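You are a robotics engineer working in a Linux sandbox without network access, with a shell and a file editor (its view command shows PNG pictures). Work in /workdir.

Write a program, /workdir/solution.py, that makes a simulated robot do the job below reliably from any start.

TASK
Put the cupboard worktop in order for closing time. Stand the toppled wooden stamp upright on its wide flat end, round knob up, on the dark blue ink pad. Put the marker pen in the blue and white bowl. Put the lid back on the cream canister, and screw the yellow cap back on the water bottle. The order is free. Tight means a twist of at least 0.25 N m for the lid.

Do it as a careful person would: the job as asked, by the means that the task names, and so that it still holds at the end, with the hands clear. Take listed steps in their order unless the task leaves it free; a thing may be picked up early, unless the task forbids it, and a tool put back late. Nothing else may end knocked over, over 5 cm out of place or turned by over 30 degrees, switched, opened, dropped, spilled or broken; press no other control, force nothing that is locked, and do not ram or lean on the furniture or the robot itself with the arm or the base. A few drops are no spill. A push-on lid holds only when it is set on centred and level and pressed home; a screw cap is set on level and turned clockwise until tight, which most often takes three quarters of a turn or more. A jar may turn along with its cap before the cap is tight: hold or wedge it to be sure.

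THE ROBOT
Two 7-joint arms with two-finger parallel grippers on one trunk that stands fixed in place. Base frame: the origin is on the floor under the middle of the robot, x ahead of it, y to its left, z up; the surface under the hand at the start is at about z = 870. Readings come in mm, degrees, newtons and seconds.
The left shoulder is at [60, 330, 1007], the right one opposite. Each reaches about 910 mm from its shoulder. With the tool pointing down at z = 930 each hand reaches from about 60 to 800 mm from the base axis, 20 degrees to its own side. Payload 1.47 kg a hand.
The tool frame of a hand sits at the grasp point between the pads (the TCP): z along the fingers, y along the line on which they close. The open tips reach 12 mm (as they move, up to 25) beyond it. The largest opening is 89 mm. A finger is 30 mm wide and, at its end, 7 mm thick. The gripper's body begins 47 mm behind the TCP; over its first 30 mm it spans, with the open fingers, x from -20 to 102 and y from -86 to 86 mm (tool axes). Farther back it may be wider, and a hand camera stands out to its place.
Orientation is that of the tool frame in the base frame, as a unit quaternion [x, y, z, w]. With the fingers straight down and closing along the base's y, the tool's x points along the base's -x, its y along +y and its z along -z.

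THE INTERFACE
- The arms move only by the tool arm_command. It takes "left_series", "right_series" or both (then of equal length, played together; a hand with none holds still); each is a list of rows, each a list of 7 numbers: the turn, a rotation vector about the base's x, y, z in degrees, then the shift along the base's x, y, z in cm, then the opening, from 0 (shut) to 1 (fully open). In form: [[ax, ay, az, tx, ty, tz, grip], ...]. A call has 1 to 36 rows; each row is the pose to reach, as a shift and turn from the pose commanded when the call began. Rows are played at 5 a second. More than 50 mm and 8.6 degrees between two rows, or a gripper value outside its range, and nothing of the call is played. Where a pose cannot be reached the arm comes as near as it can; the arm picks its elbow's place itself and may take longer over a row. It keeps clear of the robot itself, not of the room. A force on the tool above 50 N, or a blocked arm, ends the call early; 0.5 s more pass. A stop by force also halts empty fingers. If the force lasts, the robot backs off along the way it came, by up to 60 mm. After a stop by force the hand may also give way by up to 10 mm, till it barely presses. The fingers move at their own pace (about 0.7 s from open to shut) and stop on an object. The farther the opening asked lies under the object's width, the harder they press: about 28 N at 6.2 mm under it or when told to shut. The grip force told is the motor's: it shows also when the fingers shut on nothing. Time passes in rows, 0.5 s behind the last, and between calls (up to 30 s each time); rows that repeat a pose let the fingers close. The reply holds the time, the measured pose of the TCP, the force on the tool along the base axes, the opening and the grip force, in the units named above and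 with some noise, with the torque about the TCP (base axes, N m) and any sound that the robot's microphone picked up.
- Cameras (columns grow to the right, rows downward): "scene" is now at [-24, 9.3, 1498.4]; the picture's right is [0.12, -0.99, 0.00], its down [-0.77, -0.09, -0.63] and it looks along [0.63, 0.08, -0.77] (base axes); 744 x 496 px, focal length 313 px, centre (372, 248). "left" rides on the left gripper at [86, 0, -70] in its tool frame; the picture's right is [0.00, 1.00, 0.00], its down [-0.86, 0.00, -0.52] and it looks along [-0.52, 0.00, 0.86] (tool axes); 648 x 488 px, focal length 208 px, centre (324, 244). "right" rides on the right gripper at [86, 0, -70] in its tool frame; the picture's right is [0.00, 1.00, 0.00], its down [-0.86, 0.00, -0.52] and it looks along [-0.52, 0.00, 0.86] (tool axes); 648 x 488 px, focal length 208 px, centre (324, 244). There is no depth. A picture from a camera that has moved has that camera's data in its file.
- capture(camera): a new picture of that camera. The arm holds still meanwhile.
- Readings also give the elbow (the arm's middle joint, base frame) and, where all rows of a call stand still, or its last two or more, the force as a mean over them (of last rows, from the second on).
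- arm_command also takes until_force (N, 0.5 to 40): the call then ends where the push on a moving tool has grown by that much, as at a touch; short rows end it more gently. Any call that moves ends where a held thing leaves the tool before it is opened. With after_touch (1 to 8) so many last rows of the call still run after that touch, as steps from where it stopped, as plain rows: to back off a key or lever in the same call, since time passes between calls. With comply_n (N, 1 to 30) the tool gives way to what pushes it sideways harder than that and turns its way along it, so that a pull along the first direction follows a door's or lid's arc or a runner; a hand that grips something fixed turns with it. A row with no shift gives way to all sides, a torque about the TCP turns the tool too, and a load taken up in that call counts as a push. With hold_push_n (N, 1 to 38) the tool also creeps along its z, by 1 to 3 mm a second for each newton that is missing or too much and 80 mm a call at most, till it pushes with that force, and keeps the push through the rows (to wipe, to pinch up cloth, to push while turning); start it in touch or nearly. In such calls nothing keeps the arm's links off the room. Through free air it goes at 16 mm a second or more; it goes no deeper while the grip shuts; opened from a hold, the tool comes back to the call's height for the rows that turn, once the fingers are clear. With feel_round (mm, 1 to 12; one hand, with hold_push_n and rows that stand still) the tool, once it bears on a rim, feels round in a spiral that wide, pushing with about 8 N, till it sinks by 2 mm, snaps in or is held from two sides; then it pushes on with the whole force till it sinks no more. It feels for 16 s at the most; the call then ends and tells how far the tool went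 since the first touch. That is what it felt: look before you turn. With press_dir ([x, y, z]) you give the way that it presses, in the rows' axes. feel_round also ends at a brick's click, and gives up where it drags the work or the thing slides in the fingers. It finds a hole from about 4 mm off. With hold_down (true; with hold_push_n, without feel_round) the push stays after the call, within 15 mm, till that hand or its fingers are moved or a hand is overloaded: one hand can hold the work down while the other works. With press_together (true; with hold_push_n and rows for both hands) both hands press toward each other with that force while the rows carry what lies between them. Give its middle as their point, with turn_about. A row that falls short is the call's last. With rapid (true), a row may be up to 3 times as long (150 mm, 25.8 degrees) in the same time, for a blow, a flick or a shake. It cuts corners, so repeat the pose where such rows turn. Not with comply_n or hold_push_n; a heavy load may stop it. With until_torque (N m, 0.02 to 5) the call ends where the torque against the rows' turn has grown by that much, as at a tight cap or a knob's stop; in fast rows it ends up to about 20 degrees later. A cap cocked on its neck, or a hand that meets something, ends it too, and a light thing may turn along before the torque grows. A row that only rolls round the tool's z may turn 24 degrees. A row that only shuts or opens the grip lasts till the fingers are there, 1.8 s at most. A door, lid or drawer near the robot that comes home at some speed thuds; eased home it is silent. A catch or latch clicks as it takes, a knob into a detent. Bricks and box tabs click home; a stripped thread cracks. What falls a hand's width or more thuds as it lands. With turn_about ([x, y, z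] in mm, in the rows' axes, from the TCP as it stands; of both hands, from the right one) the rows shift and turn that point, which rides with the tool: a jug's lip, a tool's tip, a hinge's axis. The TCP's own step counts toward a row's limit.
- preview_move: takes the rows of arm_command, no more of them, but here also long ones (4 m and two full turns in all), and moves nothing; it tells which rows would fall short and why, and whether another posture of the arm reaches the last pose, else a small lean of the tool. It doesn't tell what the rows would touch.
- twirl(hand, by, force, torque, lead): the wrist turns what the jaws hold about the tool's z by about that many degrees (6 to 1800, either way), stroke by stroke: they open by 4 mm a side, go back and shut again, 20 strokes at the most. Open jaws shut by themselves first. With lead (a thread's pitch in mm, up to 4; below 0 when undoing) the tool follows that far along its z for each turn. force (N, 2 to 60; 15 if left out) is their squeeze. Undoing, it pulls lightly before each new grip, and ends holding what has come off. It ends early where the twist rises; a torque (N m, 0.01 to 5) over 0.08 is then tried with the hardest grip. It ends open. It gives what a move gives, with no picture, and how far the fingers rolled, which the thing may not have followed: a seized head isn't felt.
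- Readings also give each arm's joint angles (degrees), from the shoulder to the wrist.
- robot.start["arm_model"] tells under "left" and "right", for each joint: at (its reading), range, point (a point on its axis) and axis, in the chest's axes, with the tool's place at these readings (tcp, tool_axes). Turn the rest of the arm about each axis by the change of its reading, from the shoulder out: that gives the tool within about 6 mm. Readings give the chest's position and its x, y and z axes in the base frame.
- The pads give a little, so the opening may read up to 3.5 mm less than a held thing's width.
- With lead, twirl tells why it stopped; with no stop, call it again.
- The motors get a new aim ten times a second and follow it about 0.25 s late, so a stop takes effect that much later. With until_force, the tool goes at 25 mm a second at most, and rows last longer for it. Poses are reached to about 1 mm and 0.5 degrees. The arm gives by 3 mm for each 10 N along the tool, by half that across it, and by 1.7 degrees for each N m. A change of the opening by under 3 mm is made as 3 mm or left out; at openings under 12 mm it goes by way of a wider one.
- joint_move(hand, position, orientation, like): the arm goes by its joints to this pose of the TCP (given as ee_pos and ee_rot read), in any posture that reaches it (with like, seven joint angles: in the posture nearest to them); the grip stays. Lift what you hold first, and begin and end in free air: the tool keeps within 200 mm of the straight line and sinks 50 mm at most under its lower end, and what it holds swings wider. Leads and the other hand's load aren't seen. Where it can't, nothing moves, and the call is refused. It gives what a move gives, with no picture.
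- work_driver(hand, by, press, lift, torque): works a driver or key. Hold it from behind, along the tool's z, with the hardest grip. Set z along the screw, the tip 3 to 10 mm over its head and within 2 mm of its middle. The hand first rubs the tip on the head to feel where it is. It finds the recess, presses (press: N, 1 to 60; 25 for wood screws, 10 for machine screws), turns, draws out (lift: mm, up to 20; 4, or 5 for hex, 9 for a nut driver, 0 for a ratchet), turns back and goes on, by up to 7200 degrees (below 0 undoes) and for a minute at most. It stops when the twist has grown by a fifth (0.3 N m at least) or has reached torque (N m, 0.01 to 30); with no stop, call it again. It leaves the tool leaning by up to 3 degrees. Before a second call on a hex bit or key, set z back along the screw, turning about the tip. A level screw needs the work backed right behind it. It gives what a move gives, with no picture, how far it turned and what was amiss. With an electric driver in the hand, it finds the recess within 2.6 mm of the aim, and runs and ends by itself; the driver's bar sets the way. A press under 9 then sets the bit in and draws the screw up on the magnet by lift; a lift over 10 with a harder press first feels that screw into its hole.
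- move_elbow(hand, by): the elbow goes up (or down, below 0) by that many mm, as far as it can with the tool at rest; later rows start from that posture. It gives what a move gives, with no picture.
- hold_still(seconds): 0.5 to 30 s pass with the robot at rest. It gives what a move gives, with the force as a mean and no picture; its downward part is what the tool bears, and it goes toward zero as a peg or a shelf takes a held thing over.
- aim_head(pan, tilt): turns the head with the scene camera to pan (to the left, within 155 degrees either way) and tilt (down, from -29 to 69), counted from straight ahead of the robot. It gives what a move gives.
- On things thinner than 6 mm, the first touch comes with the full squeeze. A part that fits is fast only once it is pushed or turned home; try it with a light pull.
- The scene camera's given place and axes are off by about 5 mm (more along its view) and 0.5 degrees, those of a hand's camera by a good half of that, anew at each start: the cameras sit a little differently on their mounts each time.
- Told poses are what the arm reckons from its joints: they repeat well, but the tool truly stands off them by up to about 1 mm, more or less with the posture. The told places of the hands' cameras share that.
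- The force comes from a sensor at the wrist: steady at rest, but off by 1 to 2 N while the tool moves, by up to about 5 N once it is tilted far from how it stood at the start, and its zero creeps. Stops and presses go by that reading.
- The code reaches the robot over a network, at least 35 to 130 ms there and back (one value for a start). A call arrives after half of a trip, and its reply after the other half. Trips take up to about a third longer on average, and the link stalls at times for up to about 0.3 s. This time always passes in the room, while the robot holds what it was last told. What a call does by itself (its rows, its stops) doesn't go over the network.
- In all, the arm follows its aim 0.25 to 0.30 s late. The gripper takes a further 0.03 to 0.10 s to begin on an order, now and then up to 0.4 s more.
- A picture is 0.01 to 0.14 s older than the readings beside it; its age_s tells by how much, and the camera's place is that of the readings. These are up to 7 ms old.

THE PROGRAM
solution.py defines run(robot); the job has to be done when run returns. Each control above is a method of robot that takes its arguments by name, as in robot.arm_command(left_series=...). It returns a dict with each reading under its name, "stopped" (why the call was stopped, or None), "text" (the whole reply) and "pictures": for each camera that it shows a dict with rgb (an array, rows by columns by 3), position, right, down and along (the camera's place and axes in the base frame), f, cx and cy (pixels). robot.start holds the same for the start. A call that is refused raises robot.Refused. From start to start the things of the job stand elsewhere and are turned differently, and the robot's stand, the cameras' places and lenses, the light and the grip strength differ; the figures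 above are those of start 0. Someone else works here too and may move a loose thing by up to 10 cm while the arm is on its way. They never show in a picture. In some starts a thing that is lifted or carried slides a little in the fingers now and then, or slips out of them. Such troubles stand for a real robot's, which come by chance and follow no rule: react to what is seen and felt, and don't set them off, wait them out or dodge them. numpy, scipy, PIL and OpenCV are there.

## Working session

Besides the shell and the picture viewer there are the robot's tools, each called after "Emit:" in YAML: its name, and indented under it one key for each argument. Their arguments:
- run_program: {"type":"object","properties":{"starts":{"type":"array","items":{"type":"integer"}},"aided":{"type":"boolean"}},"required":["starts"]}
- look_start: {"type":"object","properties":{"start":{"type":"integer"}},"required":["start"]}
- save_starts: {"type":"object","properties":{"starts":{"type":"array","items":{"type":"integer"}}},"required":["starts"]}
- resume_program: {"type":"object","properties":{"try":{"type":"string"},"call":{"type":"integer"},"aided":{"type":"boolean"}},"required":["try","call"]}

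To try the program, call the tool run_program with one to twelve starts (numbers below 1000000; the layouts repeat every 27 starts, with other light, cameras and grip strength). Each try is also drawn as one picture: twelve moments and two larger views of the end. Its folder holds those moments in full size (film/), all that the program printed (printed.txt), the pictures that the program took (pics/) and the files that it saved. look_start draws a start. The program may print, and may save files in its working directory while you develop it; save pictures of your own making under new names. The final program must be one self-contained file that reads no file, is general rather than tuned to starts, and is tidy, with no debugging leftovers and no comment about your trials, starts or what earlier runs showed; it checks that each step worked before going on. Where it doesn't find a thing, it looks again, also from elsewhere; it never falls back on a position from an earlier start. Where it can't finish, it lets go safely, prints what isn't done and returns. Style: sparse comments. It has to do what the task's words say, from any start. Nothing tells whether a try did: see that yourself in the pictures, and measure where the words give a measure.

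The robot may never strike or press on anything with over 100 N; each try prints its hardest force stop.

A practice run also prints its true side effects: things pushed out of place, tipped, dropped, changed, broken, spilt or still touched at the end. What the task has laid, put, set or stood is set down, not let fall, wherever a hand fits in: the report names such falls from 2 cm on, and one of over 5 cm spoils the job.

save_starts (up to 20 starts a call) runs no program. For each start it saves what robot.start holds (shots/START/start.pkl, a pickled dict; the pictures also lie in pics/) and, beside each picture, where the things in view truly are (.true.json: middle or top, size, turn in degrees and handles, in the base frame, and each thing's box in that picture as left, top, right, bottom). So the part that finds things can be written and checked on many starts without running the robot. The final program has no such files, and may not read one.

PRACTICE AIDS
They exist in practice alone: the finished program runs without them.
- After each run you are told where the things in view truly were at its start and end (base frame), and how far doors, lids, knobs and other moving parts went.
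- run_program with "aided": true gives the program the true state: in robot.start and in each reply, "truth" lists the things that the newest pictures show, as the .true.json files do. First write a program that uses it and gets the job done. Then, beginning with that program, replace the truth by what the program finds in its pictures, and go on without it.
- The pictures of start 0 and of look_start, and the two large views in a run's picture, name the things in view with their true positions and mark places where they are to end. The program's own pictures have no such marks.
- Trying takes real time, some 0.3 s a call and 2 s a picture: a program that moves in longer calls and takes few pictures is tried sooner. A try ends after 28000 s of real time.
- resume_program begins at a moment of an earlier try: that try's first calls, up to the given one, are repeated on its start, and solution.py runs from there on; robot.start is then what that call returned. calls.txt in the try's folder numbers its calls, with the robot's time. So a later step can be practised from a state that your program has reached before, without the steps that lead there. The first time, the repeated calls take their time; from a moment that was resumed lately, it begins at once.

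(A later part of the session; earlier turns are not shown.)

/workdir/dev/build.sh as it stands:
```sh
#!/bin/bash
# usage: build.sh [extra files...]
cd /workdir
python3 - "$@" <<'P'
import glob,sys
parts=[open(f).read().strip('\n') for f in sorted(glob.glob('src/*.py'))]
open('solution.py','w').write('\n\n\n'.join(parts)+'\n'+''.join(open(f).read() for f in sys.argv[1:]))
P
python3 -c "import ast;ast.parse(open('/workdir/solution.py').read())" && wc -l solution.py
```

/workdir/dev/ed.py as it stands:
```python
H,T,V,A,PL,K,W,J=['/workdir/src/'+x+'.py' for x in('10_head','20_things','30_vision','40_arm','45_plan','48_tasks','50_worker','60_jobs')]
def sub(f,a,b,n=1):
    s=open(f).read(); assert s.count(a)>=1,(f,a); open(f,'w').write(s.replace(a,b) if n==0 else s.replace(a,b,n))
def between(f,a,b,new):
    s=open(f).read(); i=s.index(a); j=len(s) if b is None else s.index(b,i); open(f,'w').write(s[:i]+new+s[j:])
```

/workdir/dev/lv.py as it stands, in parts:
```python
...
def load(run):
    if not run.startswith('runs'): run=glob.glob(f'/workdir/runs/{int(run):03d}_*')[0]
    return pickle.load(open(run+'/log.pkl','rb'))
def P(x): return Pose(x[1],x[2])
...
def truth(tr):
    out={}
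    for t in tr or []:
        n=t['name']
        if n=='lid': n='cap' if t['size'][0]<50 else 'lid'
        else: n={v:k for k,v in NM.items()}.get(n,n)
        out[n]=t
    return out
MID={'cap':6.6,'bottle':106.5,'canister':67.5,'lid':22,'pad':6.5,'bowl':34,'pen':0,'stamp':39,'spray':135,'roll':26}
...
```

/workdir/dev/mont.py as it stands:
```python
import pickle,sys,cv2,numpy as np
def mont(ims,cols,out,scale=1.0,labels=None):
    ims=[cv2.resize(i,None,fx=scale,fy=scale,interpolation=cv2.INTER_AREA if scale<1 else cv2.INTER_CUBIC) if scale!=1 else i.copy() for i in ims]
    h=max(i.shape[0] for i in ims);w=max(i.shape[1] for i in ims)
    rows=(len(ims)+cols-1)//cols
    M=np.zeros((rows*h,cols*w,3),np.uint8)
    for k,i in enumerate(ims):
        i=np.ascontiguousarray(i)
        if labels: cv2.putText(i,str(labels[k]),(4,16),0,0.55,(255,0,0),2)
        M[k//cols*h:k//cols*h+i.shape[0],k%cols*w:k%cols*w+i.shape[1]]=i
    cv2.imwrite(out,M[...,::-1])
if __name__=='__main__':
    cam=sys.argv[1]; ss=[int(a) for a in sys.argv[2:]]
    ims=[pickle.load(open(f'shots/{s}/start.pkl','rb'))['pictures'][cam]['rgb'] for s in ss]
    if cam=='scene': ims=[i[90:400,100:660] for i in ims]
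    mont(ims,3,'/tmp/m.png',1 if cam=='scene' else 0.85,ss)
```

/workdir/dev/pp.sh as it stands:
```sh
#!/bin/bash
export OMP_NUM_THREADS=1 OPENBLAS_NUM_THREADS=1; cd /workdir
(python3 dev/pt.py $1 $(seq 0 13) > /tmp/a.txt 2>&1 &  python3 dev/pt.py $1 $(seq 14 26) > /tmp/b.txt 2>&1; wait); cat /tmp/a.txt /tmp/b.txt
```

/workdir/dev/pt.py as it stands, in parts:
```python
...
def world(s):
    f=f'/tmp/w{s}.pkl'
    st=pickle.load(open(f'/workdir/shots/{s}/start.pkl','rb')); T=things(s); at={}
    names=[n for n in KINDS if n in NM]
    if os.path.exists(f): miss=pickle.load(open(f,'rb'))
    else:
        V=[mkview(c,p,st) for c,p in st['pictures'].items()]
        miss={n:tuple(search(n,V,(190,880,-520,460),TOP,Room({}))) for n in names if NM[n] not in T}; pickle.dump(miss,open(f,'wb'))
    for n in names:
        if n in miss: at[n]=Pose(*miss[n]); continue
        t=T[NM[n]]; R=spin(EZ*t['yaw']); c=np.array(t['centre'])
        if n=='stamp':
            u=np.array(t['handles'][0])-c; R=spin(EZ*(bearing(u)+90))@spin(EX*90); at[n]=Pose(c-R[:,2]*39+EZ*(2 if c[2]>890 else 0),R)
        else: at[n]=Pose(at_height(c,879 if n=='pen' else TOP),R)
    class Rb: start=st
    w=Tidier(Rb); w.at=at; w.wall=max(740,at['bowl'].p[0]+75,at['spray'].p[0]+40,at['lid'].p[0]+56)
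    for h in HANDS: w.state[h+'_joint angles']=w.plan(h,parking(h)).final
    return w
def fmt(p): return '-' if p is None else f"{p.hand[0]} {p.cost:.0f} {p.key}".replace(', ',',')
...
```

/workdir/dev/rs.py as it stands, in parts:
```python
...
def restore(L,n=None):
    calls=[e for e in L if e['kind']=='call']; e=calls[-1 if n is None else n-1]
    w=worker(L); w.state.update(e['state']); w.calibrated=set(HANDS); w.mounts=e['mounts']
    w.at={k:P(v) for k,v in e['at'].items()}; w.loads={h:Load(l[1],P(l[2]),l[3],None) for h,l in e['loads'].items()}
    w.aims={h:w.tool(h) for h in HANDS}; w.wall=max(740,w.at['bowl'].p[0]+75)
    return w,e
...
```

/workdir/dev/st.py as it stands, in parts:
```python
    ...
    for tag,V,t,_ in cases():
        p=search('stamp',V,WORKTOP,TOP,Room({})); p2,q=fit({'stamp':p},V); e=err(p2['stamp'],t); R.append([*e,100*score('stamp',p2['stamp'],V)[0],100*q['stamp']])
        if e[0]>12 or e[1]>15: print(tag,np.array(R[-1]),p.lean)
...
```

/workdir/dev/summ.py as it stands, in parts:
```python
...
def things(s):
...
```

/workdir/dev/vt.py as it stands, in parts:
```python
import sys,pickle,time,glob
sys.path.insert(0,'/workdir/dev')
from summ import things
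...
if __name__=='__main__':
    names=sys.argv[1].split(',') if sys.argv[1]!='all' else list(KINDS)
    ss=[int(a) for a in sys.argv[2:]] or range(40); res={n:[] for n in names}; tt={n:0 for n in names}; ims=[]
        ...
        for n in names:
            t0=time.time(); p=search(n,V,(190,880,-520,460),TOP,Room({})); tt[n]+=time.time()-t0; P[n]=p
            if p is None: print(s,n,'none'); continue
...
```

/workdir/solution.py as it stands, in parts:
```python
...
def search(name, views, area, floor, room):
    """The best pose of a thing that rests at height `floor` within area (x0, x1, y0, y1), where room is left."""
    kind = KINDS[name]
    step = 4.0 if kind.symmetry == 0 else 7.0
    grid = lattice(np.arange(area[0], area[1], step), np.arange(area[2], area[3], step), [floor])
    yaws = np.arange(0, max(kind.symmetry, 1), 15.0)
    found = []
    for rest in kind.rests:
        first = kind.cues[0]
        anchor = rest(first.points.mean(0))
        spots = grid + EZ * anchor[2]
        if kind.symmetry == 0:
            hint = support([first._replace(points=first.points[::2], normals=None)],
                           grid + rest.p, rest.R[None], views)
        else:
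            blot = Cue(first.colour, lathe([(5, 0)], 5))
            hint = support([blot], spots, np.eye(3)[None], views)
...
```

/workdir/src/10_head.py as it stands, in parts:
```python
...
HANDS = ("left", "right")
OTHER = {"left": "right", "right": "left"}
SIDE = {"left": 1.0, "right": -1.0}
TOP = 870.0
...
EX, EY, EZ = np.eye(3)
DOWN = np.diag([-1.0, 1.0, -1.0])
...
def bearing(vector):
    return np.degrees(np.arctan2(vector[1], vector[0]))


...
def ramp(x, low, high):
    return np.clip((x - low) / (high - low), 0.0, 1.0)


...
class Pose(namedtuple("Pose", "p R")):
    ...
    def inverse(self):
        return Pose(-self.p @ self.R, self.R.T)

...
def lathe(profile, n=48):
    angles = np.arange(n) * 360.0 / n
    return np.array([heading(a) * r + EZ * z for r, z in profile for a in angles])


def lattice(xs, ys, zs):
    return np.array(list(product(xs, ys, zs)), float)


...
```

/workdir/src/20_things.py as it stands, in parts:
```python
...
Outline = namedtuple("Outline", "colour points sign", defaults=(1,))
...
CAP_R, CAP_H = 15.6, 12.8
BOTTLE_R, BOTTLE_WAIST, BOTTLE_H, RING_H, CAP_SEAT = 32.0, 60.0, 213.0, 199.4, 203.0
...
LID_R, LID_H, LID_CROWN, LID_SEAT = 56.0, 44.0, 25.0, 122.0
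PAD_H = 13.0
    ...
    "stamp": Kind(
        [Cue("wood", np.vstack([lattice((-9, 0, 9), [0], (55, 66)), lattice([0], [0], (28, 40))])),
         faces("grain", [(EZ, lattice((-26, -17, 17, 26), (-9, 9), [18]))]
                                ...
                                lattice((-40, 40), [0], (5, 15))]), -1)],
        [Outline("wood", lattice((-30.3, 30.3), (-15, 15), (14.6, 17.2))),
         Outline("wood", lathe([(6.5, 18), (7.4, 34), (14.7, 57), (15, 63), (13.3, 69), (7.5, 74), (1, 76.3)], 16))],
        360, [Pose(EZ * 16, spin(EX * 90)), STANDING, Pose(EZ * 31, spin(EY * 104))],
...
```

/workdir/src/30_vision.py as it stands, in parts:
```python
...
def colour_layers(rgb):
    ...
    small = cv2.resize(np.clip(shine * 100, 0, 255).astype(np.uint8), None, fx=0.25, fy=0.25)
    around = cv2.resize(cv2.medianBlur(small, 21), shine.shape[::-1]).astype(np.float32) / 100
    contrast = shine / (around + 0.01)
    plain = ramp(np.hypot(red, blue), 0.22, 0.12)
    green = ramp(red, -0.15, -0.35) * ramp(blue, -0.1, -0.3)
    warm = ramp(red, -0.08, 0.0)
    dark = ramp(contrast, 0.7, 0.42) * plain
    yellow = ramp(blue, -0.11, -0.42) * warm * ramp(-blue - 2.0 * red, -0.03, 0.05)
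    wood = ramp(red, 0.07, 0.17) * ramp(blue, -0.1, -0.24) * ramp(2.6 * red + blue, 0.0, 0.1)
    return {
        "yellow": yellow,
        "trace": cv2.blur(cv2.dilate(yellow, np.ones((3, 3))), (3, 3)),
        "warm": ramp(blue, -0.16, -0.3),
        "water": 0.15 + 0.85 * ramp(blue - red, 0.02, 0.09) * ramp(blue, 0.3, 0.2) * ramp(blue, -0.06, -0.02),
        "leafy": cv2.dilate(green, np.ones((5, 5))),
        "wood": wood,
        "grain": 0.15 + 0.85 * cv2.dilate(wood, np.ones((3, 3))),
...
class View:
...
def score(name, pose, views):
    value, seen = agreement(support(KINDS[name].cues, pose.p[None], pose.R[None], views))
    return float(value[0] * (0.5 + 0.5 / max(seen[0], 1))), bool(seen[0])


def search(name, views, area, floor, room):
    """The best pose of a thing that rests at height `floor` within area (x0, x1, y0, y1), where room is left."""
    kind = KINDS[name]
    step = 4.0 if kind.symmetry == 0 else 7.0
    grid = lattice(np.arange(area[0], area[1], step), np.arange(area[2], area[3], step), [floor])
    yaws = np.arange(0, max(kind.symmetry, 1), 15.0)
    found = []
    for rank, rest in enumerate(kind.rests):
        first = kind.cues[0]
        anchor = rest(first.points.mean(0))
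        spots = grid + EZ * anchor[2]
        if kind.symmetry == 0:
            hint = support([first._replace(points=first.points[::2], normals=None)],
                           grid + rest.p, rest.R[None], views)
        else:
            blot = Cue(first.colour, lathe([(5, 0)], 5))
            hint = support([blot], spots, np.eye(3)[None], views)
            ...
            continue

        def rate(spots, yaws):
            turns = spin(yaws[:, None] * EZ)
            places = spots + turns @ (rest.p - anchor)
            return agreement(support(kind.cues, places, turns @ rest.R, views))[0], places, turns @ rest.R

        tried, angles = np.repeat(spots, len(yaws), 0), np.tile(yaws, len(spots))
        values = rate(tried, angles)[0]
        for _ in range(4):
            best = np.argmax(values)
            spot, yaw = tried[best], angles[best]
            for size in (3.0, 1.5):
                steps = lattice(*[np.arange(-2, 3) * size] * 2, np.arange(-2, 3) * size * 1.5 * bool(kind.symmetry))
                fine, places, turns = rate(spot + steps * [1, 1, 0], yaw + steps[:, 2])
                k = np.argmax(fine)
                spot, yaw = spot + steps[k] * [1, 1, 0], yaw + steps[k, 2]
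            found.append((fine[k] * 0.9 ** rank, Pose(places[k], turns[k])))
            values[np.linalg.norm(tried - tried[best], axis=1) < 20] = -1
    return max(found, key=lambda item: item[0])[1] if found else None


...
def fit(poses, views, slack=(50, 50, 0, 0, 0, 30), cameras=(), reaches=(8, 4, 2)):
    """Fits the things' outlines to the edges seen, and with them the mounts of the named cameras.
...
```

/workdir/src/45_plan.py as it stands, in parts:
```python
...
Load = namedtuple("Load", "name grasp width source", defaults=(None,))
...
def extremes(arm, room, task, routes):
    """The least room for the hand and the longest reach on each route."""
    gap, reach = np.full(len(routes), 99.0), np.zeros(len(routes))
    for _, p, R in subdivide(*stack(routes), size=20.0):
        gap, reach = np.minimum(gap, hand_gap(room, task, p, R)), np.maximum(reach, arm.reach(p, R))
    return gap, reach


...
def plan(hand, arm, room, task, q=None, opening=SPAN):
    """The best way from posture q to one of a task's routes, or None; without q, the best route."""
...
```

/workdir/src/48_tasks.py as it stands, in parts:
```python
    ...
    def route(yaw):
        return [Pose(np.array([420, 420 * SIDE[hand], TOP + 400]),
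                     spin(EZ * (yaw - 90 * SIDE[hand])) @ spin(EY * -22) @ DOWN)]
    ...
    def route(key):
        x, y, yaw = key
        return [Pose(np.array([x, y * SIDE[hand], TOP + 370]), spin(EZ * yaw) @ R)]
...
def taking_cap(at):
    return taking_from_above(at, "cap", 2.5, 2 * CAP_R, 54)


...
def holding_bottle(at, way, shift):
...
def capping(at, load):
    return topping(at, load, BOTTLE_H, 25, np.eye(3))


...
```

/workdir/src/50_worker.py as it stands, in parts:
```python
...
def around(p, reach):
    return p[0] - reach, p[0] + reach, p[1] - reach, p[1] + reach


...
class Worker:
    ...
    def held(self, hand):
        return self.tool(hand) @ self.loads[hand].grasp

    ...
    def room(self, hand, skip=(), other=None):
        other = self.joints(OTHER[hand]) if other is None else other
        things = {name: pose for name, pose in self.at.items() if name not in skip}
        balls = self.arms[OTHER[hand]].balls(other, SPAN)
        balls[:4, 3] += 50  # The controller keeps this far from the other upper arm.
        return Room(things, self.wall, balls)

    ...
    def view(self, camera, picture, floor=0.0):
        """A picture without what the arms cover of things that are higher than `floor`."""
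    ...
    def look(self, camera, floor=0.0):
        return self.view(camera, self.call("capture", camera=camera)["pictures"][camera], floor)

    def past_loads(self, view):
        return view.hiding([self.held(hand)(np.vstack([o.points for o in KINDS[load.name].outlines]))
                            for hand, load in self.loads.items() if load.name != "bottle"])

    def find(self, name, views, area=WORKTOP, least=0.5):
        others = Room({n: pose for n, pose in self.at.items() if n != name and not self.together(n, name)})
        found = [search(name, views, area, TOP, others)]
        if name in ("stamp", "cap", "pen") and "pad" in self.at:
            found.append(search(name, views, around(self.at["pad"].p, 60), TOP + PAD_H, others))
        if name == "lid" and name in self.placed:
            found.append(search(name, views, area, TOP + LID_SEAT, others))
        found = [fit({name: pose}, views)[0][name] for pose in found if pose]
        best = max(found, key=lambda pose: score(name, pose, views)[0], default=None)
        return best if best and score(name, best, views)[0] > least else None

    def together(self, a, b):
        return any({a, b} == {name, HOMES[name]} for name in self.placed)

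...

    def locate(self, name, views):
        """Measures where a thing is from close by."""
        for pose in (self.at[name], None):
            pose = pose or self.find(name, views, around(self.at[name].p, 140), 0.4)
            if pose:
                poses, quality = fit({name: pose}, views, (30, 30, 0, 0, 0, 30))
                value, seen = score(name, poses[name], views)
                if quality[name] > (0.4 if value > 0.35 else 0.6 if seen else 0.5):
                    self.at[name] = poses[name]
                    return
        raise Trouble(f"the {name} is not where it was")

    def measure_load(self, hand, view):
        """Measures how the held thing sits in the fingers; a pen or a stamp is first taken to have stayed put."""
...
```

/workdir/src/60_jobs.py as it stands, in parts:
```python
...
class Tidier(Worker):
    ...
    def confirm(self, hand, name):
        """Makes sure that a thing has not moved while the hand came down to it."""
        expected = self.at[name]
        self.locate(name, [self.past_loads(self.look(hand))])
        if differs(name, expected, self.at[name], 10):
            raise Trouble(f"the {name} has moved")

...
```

View /tmp/m.png

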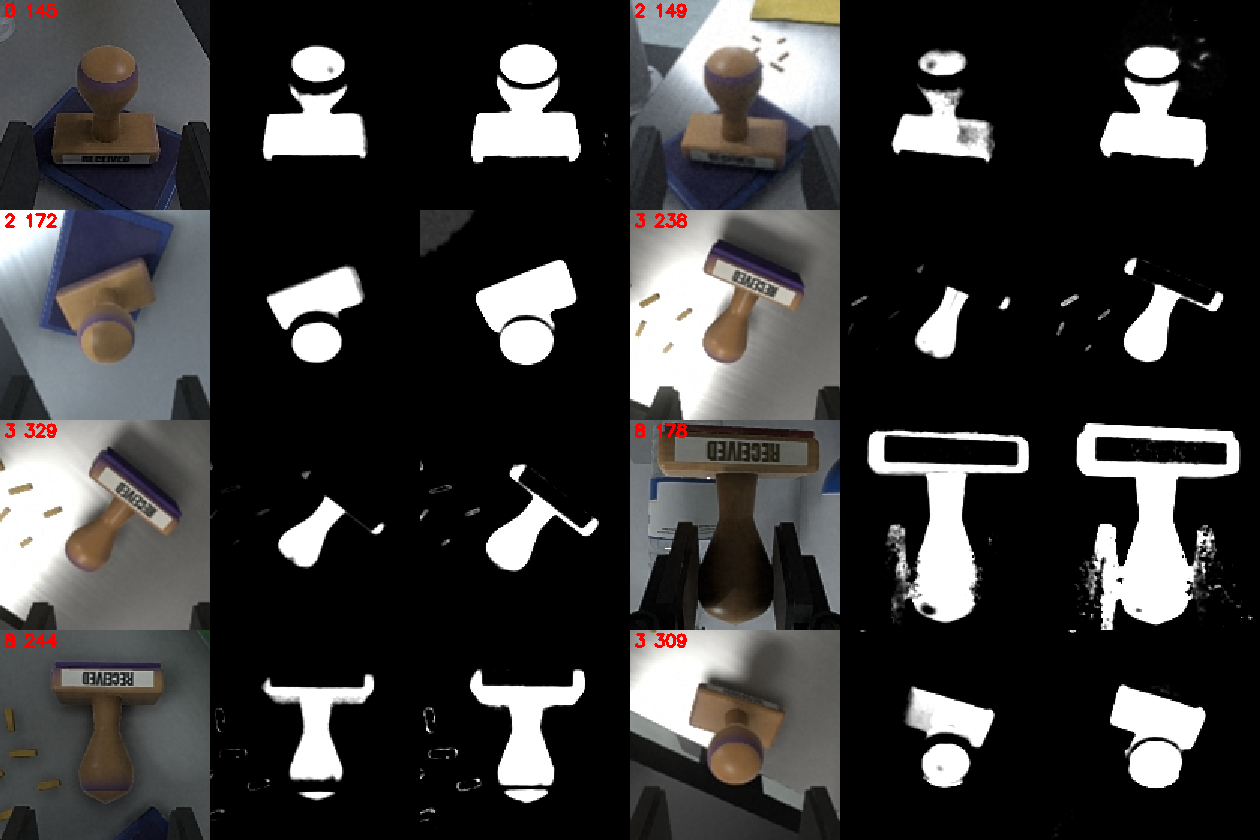

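```bash
cd /workdir && python3 - <<'P'
import sys; sys.path.insert(0,'/workdir/dev')
from ed import *
sub(V,"wood = ramp(red, 0.07, 0.17) * ramp(blue, -0.1, -0.24) * ramp(2.6 * red + blue, 0.0, 0.1)","wood = ramp(red, 0.04, 0.11) * ramp(red - blue, 0.09, 0.22) * ramp(2.6 * red + blue, 0.0, 0.08)")
sub(T,"lattice((-9, 0, 9), [0], (55, 66)), lattice([0], [0], (28, 40))","lattice((-9, 0, 9), [0], (52, 60)), lattice([0], [0], (26, 35, 44, 72))")
sub(V,'''    """The best pose of a thing that rests at height `floor` within area (x0, x1, y0, y1), where room is left."""''','''    """For each of its rests, the best pose of a thing at height `floor` in the free room of area (x0, x1, y0, y1)."""''')
sub(V,"    for rank, rest in enumerate(kind.rests):\n","    for rest in kind.rests:\n")
sub(V,"        values = rate(tried, angles)[0]\n","        values, peaks = rate(tried, angles)[0], []\n")
sub(V,"found.append((fine[k] * 0.9 ** rank, Pose","peaks.append((fine[k], Pose")
sub(V,"    return max(found, key=lambda item: item[0])[1] if found else None","        found.append(max(peaks, key=lambda peak: peak[0])[1])\n    return found")
between(W,'        found = [search(name, views, area, TOP, others)]','    def together','''        poses = search(name, views, area, TOP, others)
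        if name in ("stamp", "cap", "pen") and "pad" in self.at:
            poses += search(name, views, around(self.at["pad"].p, 60), TOP + PAD_H, others)
        if name == "lid" and name in self.placed:
            poses += search(name, views, area, TOP + LID_SEAT, others)
        best, most = None, 0.0
        for pose in poses:
            fitted, quality = fit({name: pose}, views)
            value = score(name, fitted[name], views)[0]
            if value > least and value * (0.5 + quality[name]) > most:
                best, most = fitted[name], value * (0.5 + quality[name])
        return best

''')
P
sed -i "s/p=search('stamp',V,WORKTOP,TOP,Room({})); p2,q/w=Worker.__new__(Worker); w.at={}; w.placed=set(); p=w.find('stamp',V); p2,q/" dev/st.py
sed -i "s/p=search(n,V,(190,880,-520,460),TOP,Room({})); tt/p=(search(n,V,(190,880,-520,460),TOP,Room({}))+[None])[0]; tt/; s/names=sys.argv\[1\].split(',') if sys.argv\[1\]!='all' else list(KINDS)/names=sys.argv[1].split(',') if sys.argv[1]!='all' else list(NM)/" dev/vt.py
sed -i "s/TOP,Room({}))) for n in names if/TOP,Room({}))[0]) for n in names if/" dev/pt.py
python3 dev/st.py ab runs/019_start0 runs/019_start2 runs/019_start3 runs/019_start8 runs/015_start3 | cut -c1-110; python3 dev/vt.py lid | tail -4
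```

```text
s26 [12.7  5.2 87.3 34.1] 89.99999999999999
s35 [12.9  4.5 84.4 46.9] 89.99999999999999
s37 [12.2  1.7 83.4 28. ] 89.99999999999999
[ 0.4  0.  80.1 28. ] [ 3.4  1.7 88.2 45. ] [12.9  5.9 98.  59.6]
019_start0 127 [0.7 1.3] lean 90 89 score 1.00 q 0.52 [100. 100. 100.]
019_start0 145 [0.8 0. ] lean 0 0 score 0.94 q 0.52 [ 87.9  99.8 100. ]
019_start2 130 [1.8 2. ] lean 90 89 score 1.00 q 0.53 [100.  100.   99.3]
019_start2 149 [1.9 0. ] lean 0 0 score 0.84 q 0.54 [ 73.6 100.   96.3]
019_start2 172 [2. 0.] lean 0 0 score 0.85 q 0.50 [85.  96.4 89.2]
019_start2 189 [1.1 0. ] lean 0 0 score 0.81 q 0.46 [90.  96.7 75. ]
019_start3 175 [1.2 0.7] lean 90 89 score 1.00 q 0.56 [100. 100. 100.]
019_start3 238 [1.3 1. ] lean 90 89 score 0.79 q 0.42 [100.  62. 100.]
019_start3 276 [2.4 1.8] lean 90 89 score 0.77 q 0.32 [100.   59.1 100. ]
019_start3 329 [1.4 2. ] lean 90 89 score 0.98 q 0.47 [100.   96.9 100. ]
019_start3 367 [1.1 2. ] lean 90 89 score 0.97 q 0.46 [100.   93.7 100. ]
019_start8 127 [1.  2.5] lean 90 89 score 1.00 q 0.50 [100.  100.   99.9]
019_start8 166 [0.8 1. ] lean 90 89 score 1.00 q 0.63 [100. 100. 100.]
019_start8 244 [0.  0.4] lean 90 89 score 1.00 q 0.59 [100. 100. 100.]
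019_start8 344 [0.4 2. ] lean 90 89 score 1.00 q 0.61 [100. 100. 100.]
019_start8 349 [0.7 1.8] lean 90 89 score 1.00 q 0.59 [100.   99.5 100. ]
015_start3 209 [1.1 1.2] lean 90 89 score 1.00 q 0.63 [100. 100. 100.]
015_start3 234 [0.3 0.9] lean 90 89 score 1.00 q 0.59 [100. 100. 100.]
015_start3 264 [23.2 90. ] lean 90 0 score 0.85 q 0.20 [100.   71.7 100. ]
015_start3 309 [1.3 0. ] lean 0 0 score 0.84 q 0.52 [80.4 98.3 89.8]
015_start3 314 [38.5 90. ] lean 90 0 score 0.69 q 0.17 [ 84.9  56.1 100. ]
015_start3 336 [1.5 0. ] lean 0 0 score 0.85 q 0.51 [80.1 97.4 93.2]
015_start3 341 [1.4 0. ] lean 0 0 score 0.90 q 0.42 [86.5 95.7 98.8]
lid       t 0.14 err,yaw,score,q: min [ 0.   0.  82.7 38.2] med [ 0.   0.  97.8 67.6] max [ 9.1  0.  99.9 93.1]
```

```bash
cd /workdir && python3 - <<'P'
import sys; sys.path.insert(0,'/workdir/dev')
from ed import *
sub(T,'''Outline("wood", lathe([(6.5, 18), (7.4, 34), (14.7, 57), (15, 63), (13.3, 69), (7.5, 74), (1, 76.3)], 16))],''','''Outline("wood", lathe([(7.3, 37), (14.7, 57), (15.3, 63), (13.6, 69), (7.8, 74.5), (1, 77)], 16))],''')
sub(T,"lattice((-30.3, 30.3), (-15, 15), (14.6, 17.2))","lattice((-30.8, 30.8), (-15.5, 15.5), (14.6, 17.6))")
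sub(W,"if quality[name] > (0.4 if value > 0.35 else 0.6 if seen else 0.5):","if quality[name] * (0.6 + (value if seen else 0.25)) > 0.4:")
P
cat > dev/rg.py <<'P'
"""regression: redo logged locate / measure_load calls with the current code.  rg.py names runs..."""
from rs import *
names=sys.argv[1].split(',')
for run in sys.argv[2:]:
    L=load(run); T={}; n=0; last=None
    for i,e in enumerate(L):
        if e['kind']=='call':
            n+=1; T.update(truth(e['reply'].get('truth')))
            if e['pics']: last=(n,e)
        elif e['kind']=='in' and e['fn'] in('locate','measure_load') and last:
            prev=next(x for x in L[i::-1] if 'at' in x); w,_=restore(L,last[0])
            w.at={k:P(v) for k,v in prev['at'].items()}; w.loads={h:Load(l[1],P(l[2]),l[3],None) for h,l in prev['loads'].items()}
            name=e['args'][0] if e['fn']=='locate' else w.loads[e['args'][0]].name
            if names!=['all'] and name not in names: continue
            cam,pic=next(iter(last[1]['pics'].items())); pic={**pic,'rgb':cv2.imdecode(pic['rgb'],1)}
            v=w.view(cam,pic,TOP+RING_H if 'bottle' in [l.name for l in w.loads.values()] and cam in w.loads else 0.)
            try:
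                if e['fn']=='locate':
                    v=w.past_loads(v); w.locate(name,[v]); p=w.at[name]; ok='ok'
                else: h=e['args'][0]; w.measure_load(h,v); p=w.held(h); ok='held'
            except Trouble: ok='FAIL'; p=w.at[name] if e['fn']=='locate' else w.held(e['args'][0])
            q=fit({name:p},[v],(1,1,0,0,0,0),reaches=(1.5,))[1][name]; sc=score(name,p,[v])
            print(run[5:],last[0],name,ok,p(EZ*MID[name])-np.array(T[name]['centre']) if name in T else '','lean %.0f/%s'%(p.lean,T.get(name,{}).get('tilt','')),'q %.2f sc %.2f'%(q,sc[0]),'' if sc[1] else 'unseen')
P
python3 dev/st.py b runs/015_start3 | cut -c1-110; python3 dev/rg.py stamp,pad,pen,bowl,lid runs/019_start{0,2,3,8}
```

```text
015_start3 209 [1.4 1.3] lean 90 89 score 1.00 q 0.55 [100. 100. 100.]
015_start3 234 [0.4 1.1] lean 90 89 score 1.00 q 0.53 [100. 100. 100.]
015_start3 264 [23.4 90. ] lean 90 0 score 0.85 q 0.19 [100.   71.7 100. ]
015_start3 309 [0.8 0. ] lean 0 0 score 0.89 q 0.47 [ 80.4 100.   99.5]
015_start3 314 [28.7 90. ] lean 90 0 score 0.76 q 0.19 [100.   57.5  99.9]
015_start3 336 [0.9 0. ] lean 0 0 score 0.90 q 0.50 [ 81.6 100.   99.4]
015_start3 341 [0.9 0. ] lean 0 0 score 0.96 q 0.37 [ 92.8  99.1 100. ]
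019_start0 66 lid ok [-0.2  1.1  0. ] lean 0/0 q 0.89 sc 0.94 
019_start0 72 lid held [0.7 0.4 0.3] lean 1/0 q 0.81 sc 0.96 
019_start0 77 lid held [-0.   0.2 -0.1] lean 3/3 q 0.80 sc 1.00 
019_start0 82 lid ok [-1.3  0.1  0. ] lean 0/0 q 0.74 sc 1.00 
019_start0 98 pen ok [ 0.5 -1.   0. ] lean 0/0 q 0.75 sc 0.51 
019_start0 104 pen held [ 0.4 -0.7 -0.2] lean 0/0 q 0.75 sc 0.00 unseen
019_start0 109 pen held [ 0.1  1.6 -0.8] lean 21/21 q 0.89 sc 0.00 unseen
019_start0 109 bowl ok [ 0.7 -0.3  0. ] lean 0/0 q 0.98 sc 0.59 
019_start0 112 bowl ok [ 1.  -0.4  0. ] lean 0/0 q 0.87 sc 0.00 unseen
019_start0 127 stamp ok [-0.5 -0.5  0. ] lean 90/89 q 0.50 sc 1.00 
019_start0 133 stamp held [-0.4  0.5 -0.4] lean 90/89 q 0.52 sc 0.00 unseen
019_start0 138 stamp held [-0.3 -0.7 -0.5] lean 3/2 q 0.50 sc 0.00 unseen
019_start0 138 pad ok [-0.   0.3  0.5] lean 0/0 q 0.91 sc 0.00 unseen
019_start0 142 pad ok [-0.1  0.2  0.5] lean 0/0 q 0.89 sc 0.00 unseen
019_start0 145 stamp ok [-0.3  0.4  0. ] lean 0/0 q 0.58 sc 0.95 
019_start2 67 lid ok [ 0.7 -0.1  0. ] lean 0/0 q 0.86 sc 0.98 
019_start2 73 lid held [-0.4 -0.3 -0.7] lean 0/0 q 0.86 sc 0.98 
019_start2 79 lid held [ 0.2  0.5 -0.3] lean 1/1 q 0.77 sc 1.00 
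019_start2 84 lid ok [0.  0.5 0. ] lean 0/0 q 0.76 sc 1.00 
019_start2 101 pen ok [ 1.  -1.3  0. ] lean 0/0 q 0.59 sc 0.80 
019_start2 107 pen held [ 1.6 -0.8 -0.5] lean 0/0 q 0.71 sc 0.00 unseen
019_start2 112 pen held [ 0.1 -2.3  0.8] lean 20/21 q 0.53 sc 0.00 unseen
019_start2 112 bowl ok [0.9 0.4 0. ] lean 0/0 q 0.95 sc 0.57 
019_start2 115 bowl ok [0.7 1.2 0. ] lean 0/0 q 0.82 sc 0.50 
019_start2 130 stamp ok [-0.6 -1.4  0. ] lean 90/89 q 0.53 sc 1.00 
019_start2 136 stamp held [-0.3 -0.5 -0.2] lean 90/89 q 0.50 sc 0.00 unseen
019_start2 142 stamp held [-1.2 -0.3  0. ] lean 3/2 q 0.53 sc 0.00 unseen
019_start2 142 pad ok [ 0.2 -0.2  0.5] lean 0/0 q 0.90 sc 0.00 unseen
019_start2 146 pad ok [-2.1 -0.2  0.5] lean 0/0 q 0.88 sc 0.00 unseen
019_start2 149 stamp ok [-0.7 -1.4  0. ] lean 0/0 q 0.68 sc 0.84 
019_start2 172 stamp ok [0.3 1.7 0. ] lean 0/0 q 0.53 sc 0.87 
019_start2 178 stamp held [0.3 1.7 0.3] lean 0/0 q 0.58 sc 0.00 unseen
019_start2 182 stamp held [ 1.3 -1.7  0.1] lean 10/8 q 0.64 sc 0.00 unseen
019_start2 182 pad ok [1.2 0.9 0.5] lean 0/0 q 0.65 sc 0.95 
019_start2 186 pad ok [3.2 4.9 0.5] lean 0/0 q 0.68 sc 0.00 unseen
019_start2 189 stamp ok [ 0.7 -0.7  0. ] lean 0/0 q 0.56 sc 0.84 
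019_start3 67 lid ok [ 0.4 -0.6  0. ] lean 0/0 q 0.84 sc 0.94 
019_start3 73 lid held [ 0.2 -0.7 -0.1] lean 1/0 q 0.68 sc 0.91 
019_start3 78 lid held [-0.3 -1.1  1. ] lean 5/6 q 0.77 sc 0.96 
019_start3 84 lid ok [-0.1  0.   0. ] lean 0/0 q 0.66 sc 0.94 
019_start3 100 pen ok [-0.2  0.5  0. ] lean 0/0 q 0.64 sc 0.49 
019_start3 126 pen ok [-0.3  1.2  0. ] lean 0/0 q 0.65 sc 0.83 
019_start3 132 pen held [-0.   1.7  0.9] lean 0/0 q 0.70 sc 0.00 unseen
019_start3 138 pen held [-0.4 -1.6  9.2] lean 8/10 q 0.49 sc 0.00 unseen
019_start3 138 bowl ok [-0.  -1.7  0. ] lean 0/0 q 0.83 sc 0.00 unseen
019_start3 143 pen held [-1.9 -1.3  7.5] lean 16/17 q 0.35 sc 0.00 unseen
019_start3 143 bowl ok [ 0.3 -2.4  0. ] lean 0/0 q 0.75 sc 0.00 unseen
019_start3 146 bowl ok [ 0.2 -1.4  0. ] lean 0/0 q 0.97 sc 0.00 unseen
019_start3 175 stamp ok [ 1.2 -0.1  0. ] lean 90/89 q 0.55 sc 1.00 
019_start3 181 stamp held [ 1.9  0.1 -1.1] lean 91/89 q 0.64 sc 0.00 unseen
019_start3 186 stamp held [ 1.7 -0.  -1.2] lean 0/4 q 0.54 sc 0.00 unseen
019_start3 186 pad ok [ 1.1 -1.1  0.5] lean 0/0 q 0.47 sc 0.58 
019_start3 190 pad FAIL [ 1.1 -1.1  0.5] lean 0/0 q 0.40 sc 0.30 
019_start3 238 stamp ok [ 2.2 -0.5  0. ] lean 90/89 q 0.51 sc 0.86 
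019_start3 276 stamp ok [ 2.8 -0.7  0. ] lean 90/89 q 0.46 sc 0.76 
019_start3 329 stamp ok [ 2.  -0.8  0. ] lean 90/89 q 0.53 sc 1.00 
019_start3 367 stamp ok [ 1.8 -0.5  0. ] lean 90/89 q 0.52 sc 0.98 
019_start8 67 lid ok [0.2 0.3 0. ] lean 0/0 q 0.83 sc 1.00 
019_start8 73 lid held [0.2 0.1 0.5] lean 1/0 q 0.76 sc 1.00 
019_start8 78 lid held [0.7 0.1 1.1] lean 0/1 q 0.91 sc 1.00 
019_start8 83 lid ok [-0.8  0.4  1. ] lean 0/0 q 0.70 sc 1.00 
019_start8 99 pen ok [ 1.4 -0.4  0. ] lean 0/0 q 0.60 sc 0.75 
019_start8 105 pen held [ 0.8 -0.   0.2] lean 0/0 q 0.54 sc 0.00 unseen
019_start8 110 pen held [-0.4 -0.5  0.2] lean 20/21 q 0.50 sc 0.00 unseen
019_start8 110 bowl ok [0.5 1.8 0. ] lean 0/0 q 0.87 sc 0.59 
019_start8 113 bowl ok [0.5 2.1 0. ] lean 0/0 q 0.60 sc 0.00 unseen
019_start8 127 stamp ok [-0.   1.1  0. ] lean 90/89 q 0.50 sc 1.00 
019_start8 133 stamp held [-30.7  -8.5  14.9] lean 75/89 q 0.41 sc 0.00 unseen
019_start8 166 stamp ok [-0.8  0.6  0. ] lean 90/89 q 0.70 sc 1.00 
019_start8 172 stamp held [ 0.9  0.4 -0.4] lean 91/89 q 0.71 sc 0.00 unseen
019_start8 178 stamp held [-0.5  1.5  0.2] lean 0/2 q 0.68 sc 0.00 unseen
019_start8 178 pad ok [ 0.1 -0.   0.5] lean 0/0 q 0.52 sc 0.52 
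019_start8 182 pad FAIL [ 0.1 -0.   0.5] lean 0/0 q 0.38 sc 0.39 
019_start8 244 stamp ok [-0.1 -0.3  1.5] lean 91/89 q 0.57 sc 1.00 
019_start8 253 stamp held [0.  0.6 0.6] lean 92/89 q 0.60 sc 0.00 unseen
019_start8 344 stamp ok [-0.9 -2.5 13. ] lean 90/89 q 0.33 sc 1.00 
019_start8 349 stamp ok [0.8 0.2 0. ] lean 90/89 q 0.60 sc 1.00 
019_start8 355 stamp held [ 0.3  0.7 -0.2] lean 91/89 q 0.58 sc 0.00 unseen
```

```bash
cd /workdir && python3 - <<'P'
import sys; sys.path.insert(0,'/workdir/dev')
from ed import *
sub(W,'''            poses += search(name, views, around(self.at["pad"].p, 60), TOP + PAD_H, others)
''','''            poses += [pose for pose in search(name, views, around(self.at["pad"].p, 80), TOP + PAD_H, others)
                      if np.all(np.abs(self.at["pad"].inverse()(pose(EZ * 15))[:2]) < (50, 35))]
''')
sub(W,'def locate(self, name, views):','def locate(self, name, views, least=0.4):')
sub(W,'(value if seen else 0.25)) > 0.4:','(value if seen else 0.25)) > least:')
sub(J,'self.locate(name, [self.past_loads(self.look(hand))])','self.locate(name, [self.past_loads(self.look(hand))], 0.26)')
P
dev/build.sh dev/log.py; dev/pp.sh pen; dev/pp.sh lid | awk '{printf "%s; ",$0}'
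```

```text
1650 solution.py
0 pen - / r 41 (0,0,0,0) 2s
1 pen l 60 (0,-15,0,0) / r 45 (0,0,0,180) 10s
2 pen l 81 (0,15,0,180) / r 47 (0,0,0,0) 9s
3 pen - / r 59 (-22,-15,0,180) 14s
4 pen l 48 (0,0,0,0) / r 43 (0,0,0,0) 3s
5 pen l 47 (0,0,0,180) / r 49 (0,0,0,0) 4s
6 pen l 52 (-22,0,0,180) / r 46 (0,0,0,180) 9s
7 pen l 42 (0,0,0,180) / r 41 (0,0,0,180) 4s
8 pen l 47 (0,0,0,0) / r 44 (0,0,0,180) 4s
9 pen l 113 (-44,-30,0,180) / r 83 (44,30,0,180) 6s
10 pen l 51 (0,0,0,0) / r 50 (-22,0,0,180) 3s
11 pen - / r 44 (0,0,0,180) 7s
12 pen l 56 (-22,-15,0,0) / r 56 (-22,-15,0,0) 7s
13 pen l 57 (22,0,0,0) / r 44 (0,0,0,0) 11s
14 pen l 60 (-22,-15,0,0) / r 63 (44,30,0,0) 9s
15 pen l 49 (0,0,0,0) / r 51 (22,0,0,0) 8s
16 pen l 45 (0,0,0,180) / r 44 (0,0,0,0) 5s
17 pen l 58 (0,-15,0,180) / r 41 (0,0,0,180) 8s
18 pen l 51 (0,0,0,180) / r 46 (0,0,0,180) 5s
19 pen l 48 (0,15,0,0) / r 37 (0,0,0,0) 3s
20 pen l 119 (44,30,-7,0) / r 83 (-44,-30,0,0) 5s
21 pen l 49 (0,0,0,0) / r 47 (0,0,0,180) 4s
22 pen l 48 (0,0,0,180) / r 44 (0,0,0,180) 3s
23 pen l 60 (0,-15,0,0) / r 53 (-22,0,0,0) 9s
24 pen - / r 52 (0,-15,0,0) 10s
25 pen l 58 (0,15,0,0) / r 45 (0,0,0,0) 9s
26 pen l 81 (-22,-15,7,180) / r 73 (-22,-30,0,180) 12s
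0 lid - / r 7 120 1s; 1 lid - / r 6 120 1s; 2 lid - / r 12 135 1s; 3 lid - / r 5 105 1s; 4 lid - / r 6 120 1s; 5 lid - / r 7 135 1s; 6 lid - / r 7 120 1s; 7 lid - / r 6 120 1s; 8 lid - / r 6 150 1s; 9 lid - / r 7 120 1s; 10 lid - / r 6 120 1s; 11 lid - / r 6 120 1s; 12 lid - / r 7 135 1s; 13 lid - / r 6 120 1s; 14 lid - / r 7 135 1s; 15 lid - / r 6 135 1s; 16 lid - / r 6 135 1s; 17 lid - / r 5 105 1s; 18 lid - / r 6 135 1s; 19 lid - / r 7 120 1s; 20 lid - / r 6 135 1s; 21 lid - / r 7 135 1s; 22 lid - / r 6 165 1s; 23 lid - / r 7 120 1s; 24 lid - / r 6 120 1s; 25 lid - / r 6 120 1s; 26 lid - / r 6 150 1s; 
```

```bash
cd /workdir && dev/pp.sh cap | sed 's/np.float64//; s/array//' | awk '{printf "%s; ",$0}'
```

```text
0 ('right', (-80.0), ([-0., -0.,  0.]), True) 3s; 1 ('left', (100.0), ([-0.,  0.,  0.]), True) 3s; 2 ('right', (-100.0), ([-0., -0.,  0.]), True) 2s; 3 ('right', (-60.0), ([-0., -0.,  0.]), True) 2s; 4 ('left', (120.0), ([-0.,  0.,  0.]), True) 3s; 5 ('left', (120.0), ([-0.,  0.,  0.]), True) 2s; 6 ('right', (-100.0), ([-0., -0.,  0.]), True) 3s; 7 ('left', (100.0), ([-0.,  0.,  0.]), True) 2s; 8 ('right', (-100.0), ([-0., -0.,  0.]), True) 6s; 9 ('left', (120.0), ([-0.,  0.,  0.]), True) 2s; 10 ('right', (-100.0), ([-0., -0.,  0.]), True) 4s; 11 ('left', (60.0), ([-0.,  0.,  0.]), True) 4s; 12 the hands cannot get at the bottle together 1s; 13 ('left', (120.0), ([-33.4,  22. ,   0. ]), True) 5s; 14 ('left', (140.0), ([-0.,  0.,  0.]), True) 4s; 15 ('right', (-80.0), ([-0., -0.,  0.]), True) 4s; 16 ('left', (140.0), ([-0.,  0.,  0.]), True) 4s; 17 ('right', (-140.0), ([-0., -0.,  0.]), True) 6s; 18 ('left', (140.0), ([-0.,  0.,  0.]), True) 5s; 19 ('right', (-140.0), ([-0., -0.,  0.]), True) 5s; 20 ('left', (140.0), ([-0.,  0.,  0.]), True) 4s; 21 ('left',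 (120.0), ([-0.,  0.,  0.]), True) 5s; 22 ('right', (-60.0), ([-0., -0.,  0.]), True) 5s; 23 ('left', (120.0), ([-0.,  0.,  0.]), True) 2s; 24 ('left', (100.0), ([-35.6,  18.3,   0. ]), False) 4s; 25 ('left', (80.0), ([-0.,  0.,  0.]), True) 3s; 26 ('right', (-80.0), ([-0., -0.,  0.]), True) 5s; 
```

```bash
cd /workdir && cat > /tmp/t.py <<'P'
import sys; sys.path.insert(0,'/workdir/dev')
from pt import *
w=world(12)
for k,p in w.at.items(): print(k,p.p,round(bearing(p.R[:,0])))
for h in HANDS:
    t=taking_cap(w.at); g,r=extremes(w.arms[h],w.room(h),t,[t.route(k) for _,k in t.options]); print(h,g,r.max())
    t=t._replace(opening=42); g,r=extremes(w.arms[h],w.room(h),t,[t.route(k) for _,k in t.options]); print(h,g,r.max())
P
python3 /tmp/t.py
```

```text
cap [400.  77. 870.] 90
bottle [635. 263. 870.] -113
canister [ 382. -114.  870.] 111
lid [ 620. -123.  870.] 90
pad [511. 150. 870.] -167
bowl [752.  64. 870.] 69
pen [405.  -7. 879.] -168
stamp [457.3 322.3 886. ] -79
spray [716. 236. 870.] 0
roll [544. 330. 870.] 90
left [11.1 11.1 11.1 11.1 11.1 11.1 11.1 11.1 11.1 11.1 11.1 11.1 11.1 11.1 11.1 11.1 11.1 11.1 11.1 11.1 11.1 11.1 11.1 11.1] 402.36446810349537
left [9.4 9.4 9.4 9.4 9.4 9.4 9.4 9.4 9.4 9.4 9.4 9.4 9.4 9.4 9.4 9.4 9.4 9.4 9.4 9.4 9.4 9.4 9.4 9.4] 402.36446810349537
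right [11.1 11.1 11.1 11.1 11.1 11.1 11.1 11.1 11.1 11.1 11.1 11.1 11.1 11.1 11.1 11.1 11.1 11.1 11.1 11.1 11.1 11.1 11.1 11.1] 497.0479564174061
right [9.4 9.4 9.4 9.4 9.4 9.4 9.4 9.4 9.4 9.4 9.4 9.4 9.4 9.4 9.4 9.4 9.4 9.4 9.4 9.4 9.4 9.4 9.4 9.4] 497.0479564174061
```

```bash
cd /workdir && cat > /tmp/t.py <<'P'
import sys; sys.path.insert(0,'/workdir/dev')
from pt import *
w=world(12); print(things(12).get('spray bottle'))
cap=Load("cap", Pose(EZ * 27, DOWN), 2 * CAP_R)
for h in HANDS:
    t=capping(w.at,cap); g,r=extremes(w.arms[h],w.room(h),t,[t.route(k) for _,k in t.options]); print(h,g,r.max())
    for way in np.arange(0, 141, 20) * SIDE[h]:
        t=holding_bottle(w.at,way,0*EZ); g,r=extremes(w.arms[OTHER[h]],w.room(OTHER[h]),t,[t.route(k) for _,k in t.options]); print('  ',way,g,r.min().round(),fmt(w.plan(OTHER[h],t)))
P
python3 /tmp/t.py; python3 - <<'P'
import cv2
im=cv2.imread('/workdir/shots/12/pics/000_scene.png'); cv2.imwrite('/tmp/m.png',cv2.resize(im[60:400,100:620],None,fx=2,fy=2,interpolation=cv2.INTER_CUBIC))
P
```

```text
None
left [ -9.6 -14.6 -16.  -16.  -16.  -16.  -13.   -4.3   1.    0.1  -2.   -2.   -1.8 -14.6 -16.  -16.  -16.  -16.  -13.   -9.  -10.1 -12.6 -12.6 -12.6] 657.447169344229
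   0.0 [ 9.2  9.2  9.2 13.  10.  13.   4.8  4.8  4.8] 594.0 -
   20.0 [ 1.   1.   1.   1.4  1.4  1.4 -1.1 -1.1 -1.1] 568.0 -
   40.0 [-7.1 -7.1 -7.1 -2.  -2.  -2.  -9.  -9.  -9. ] 569.0 -
   60.0 [-16.  -16.  -16.  -14.1 -14.1 -14.1 -16.  -16.  -16. ] 568.0 -
   80.0 [-16. -16. -16. -16. -16. -16. -16. -16. -16.] 573.0 -
   100.0 [-18.4 -18.4 -18.4 -16.  -16.  -16.  -23.5 -23.5 -23.5] 616.0 -
   120.0 [-26.  -26.  -26.  -26.  -26.  -26.  -52.8 -52.8 -52.8] 689.0 -
   140.0 [-106.5 -106.5 -106.5  -79.   -79.   -79.  -130.2 -130.2 -130.2] 803.0 -
right [ -9.6 -14.6 -16.  -16.  -16.  -16.  -13.   -4.3   1.    0.1  -2.   -2.   -1.8 -14.6 -16.  -16.  -16.  -16.  -13.   -9.  -10.1 -12.6 -12.6 -12.6] 868.2879043156436
   -0.0 [ 9.2  9.2  9.2 13.  10.  13.   4.8  4.8  4.8] 322.0 -
   -20.0 [17.1  9.8 17.1 13.3  7.2 13.3 16.4 10.  16.4] 322.0 l 28 (-7,112)
   -40.0 [5.6 5.  5.6 1.2 1.2 1.2 9.8 5.5 9.8] 327.0 l 31 (7,112)
   -60.0 [1. 1. 1. 1. 1. 1. 1. 1. 1.] 376.0 -
   -80.0 [-2.  -2.  -2.  -4.4 -4.4 -4.4  0.3  0.3  0.3] 466.0 -
   -100.0 [ -9.   -9.   -9.  -11.8 -11.8 -11.8  -9.   -9.   -9. ] 582.0 -
   -120.0 [-19.5 -19.5 -19.5 -52.8 -52.8 -52.8 -16.  -16.  -16. ] 689.0 -
   -140.0 [-106.5 -106.5 -106.5 -130.2 -130.2 -130.2  -79.   -79.   -79. ] 780.0 -
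```

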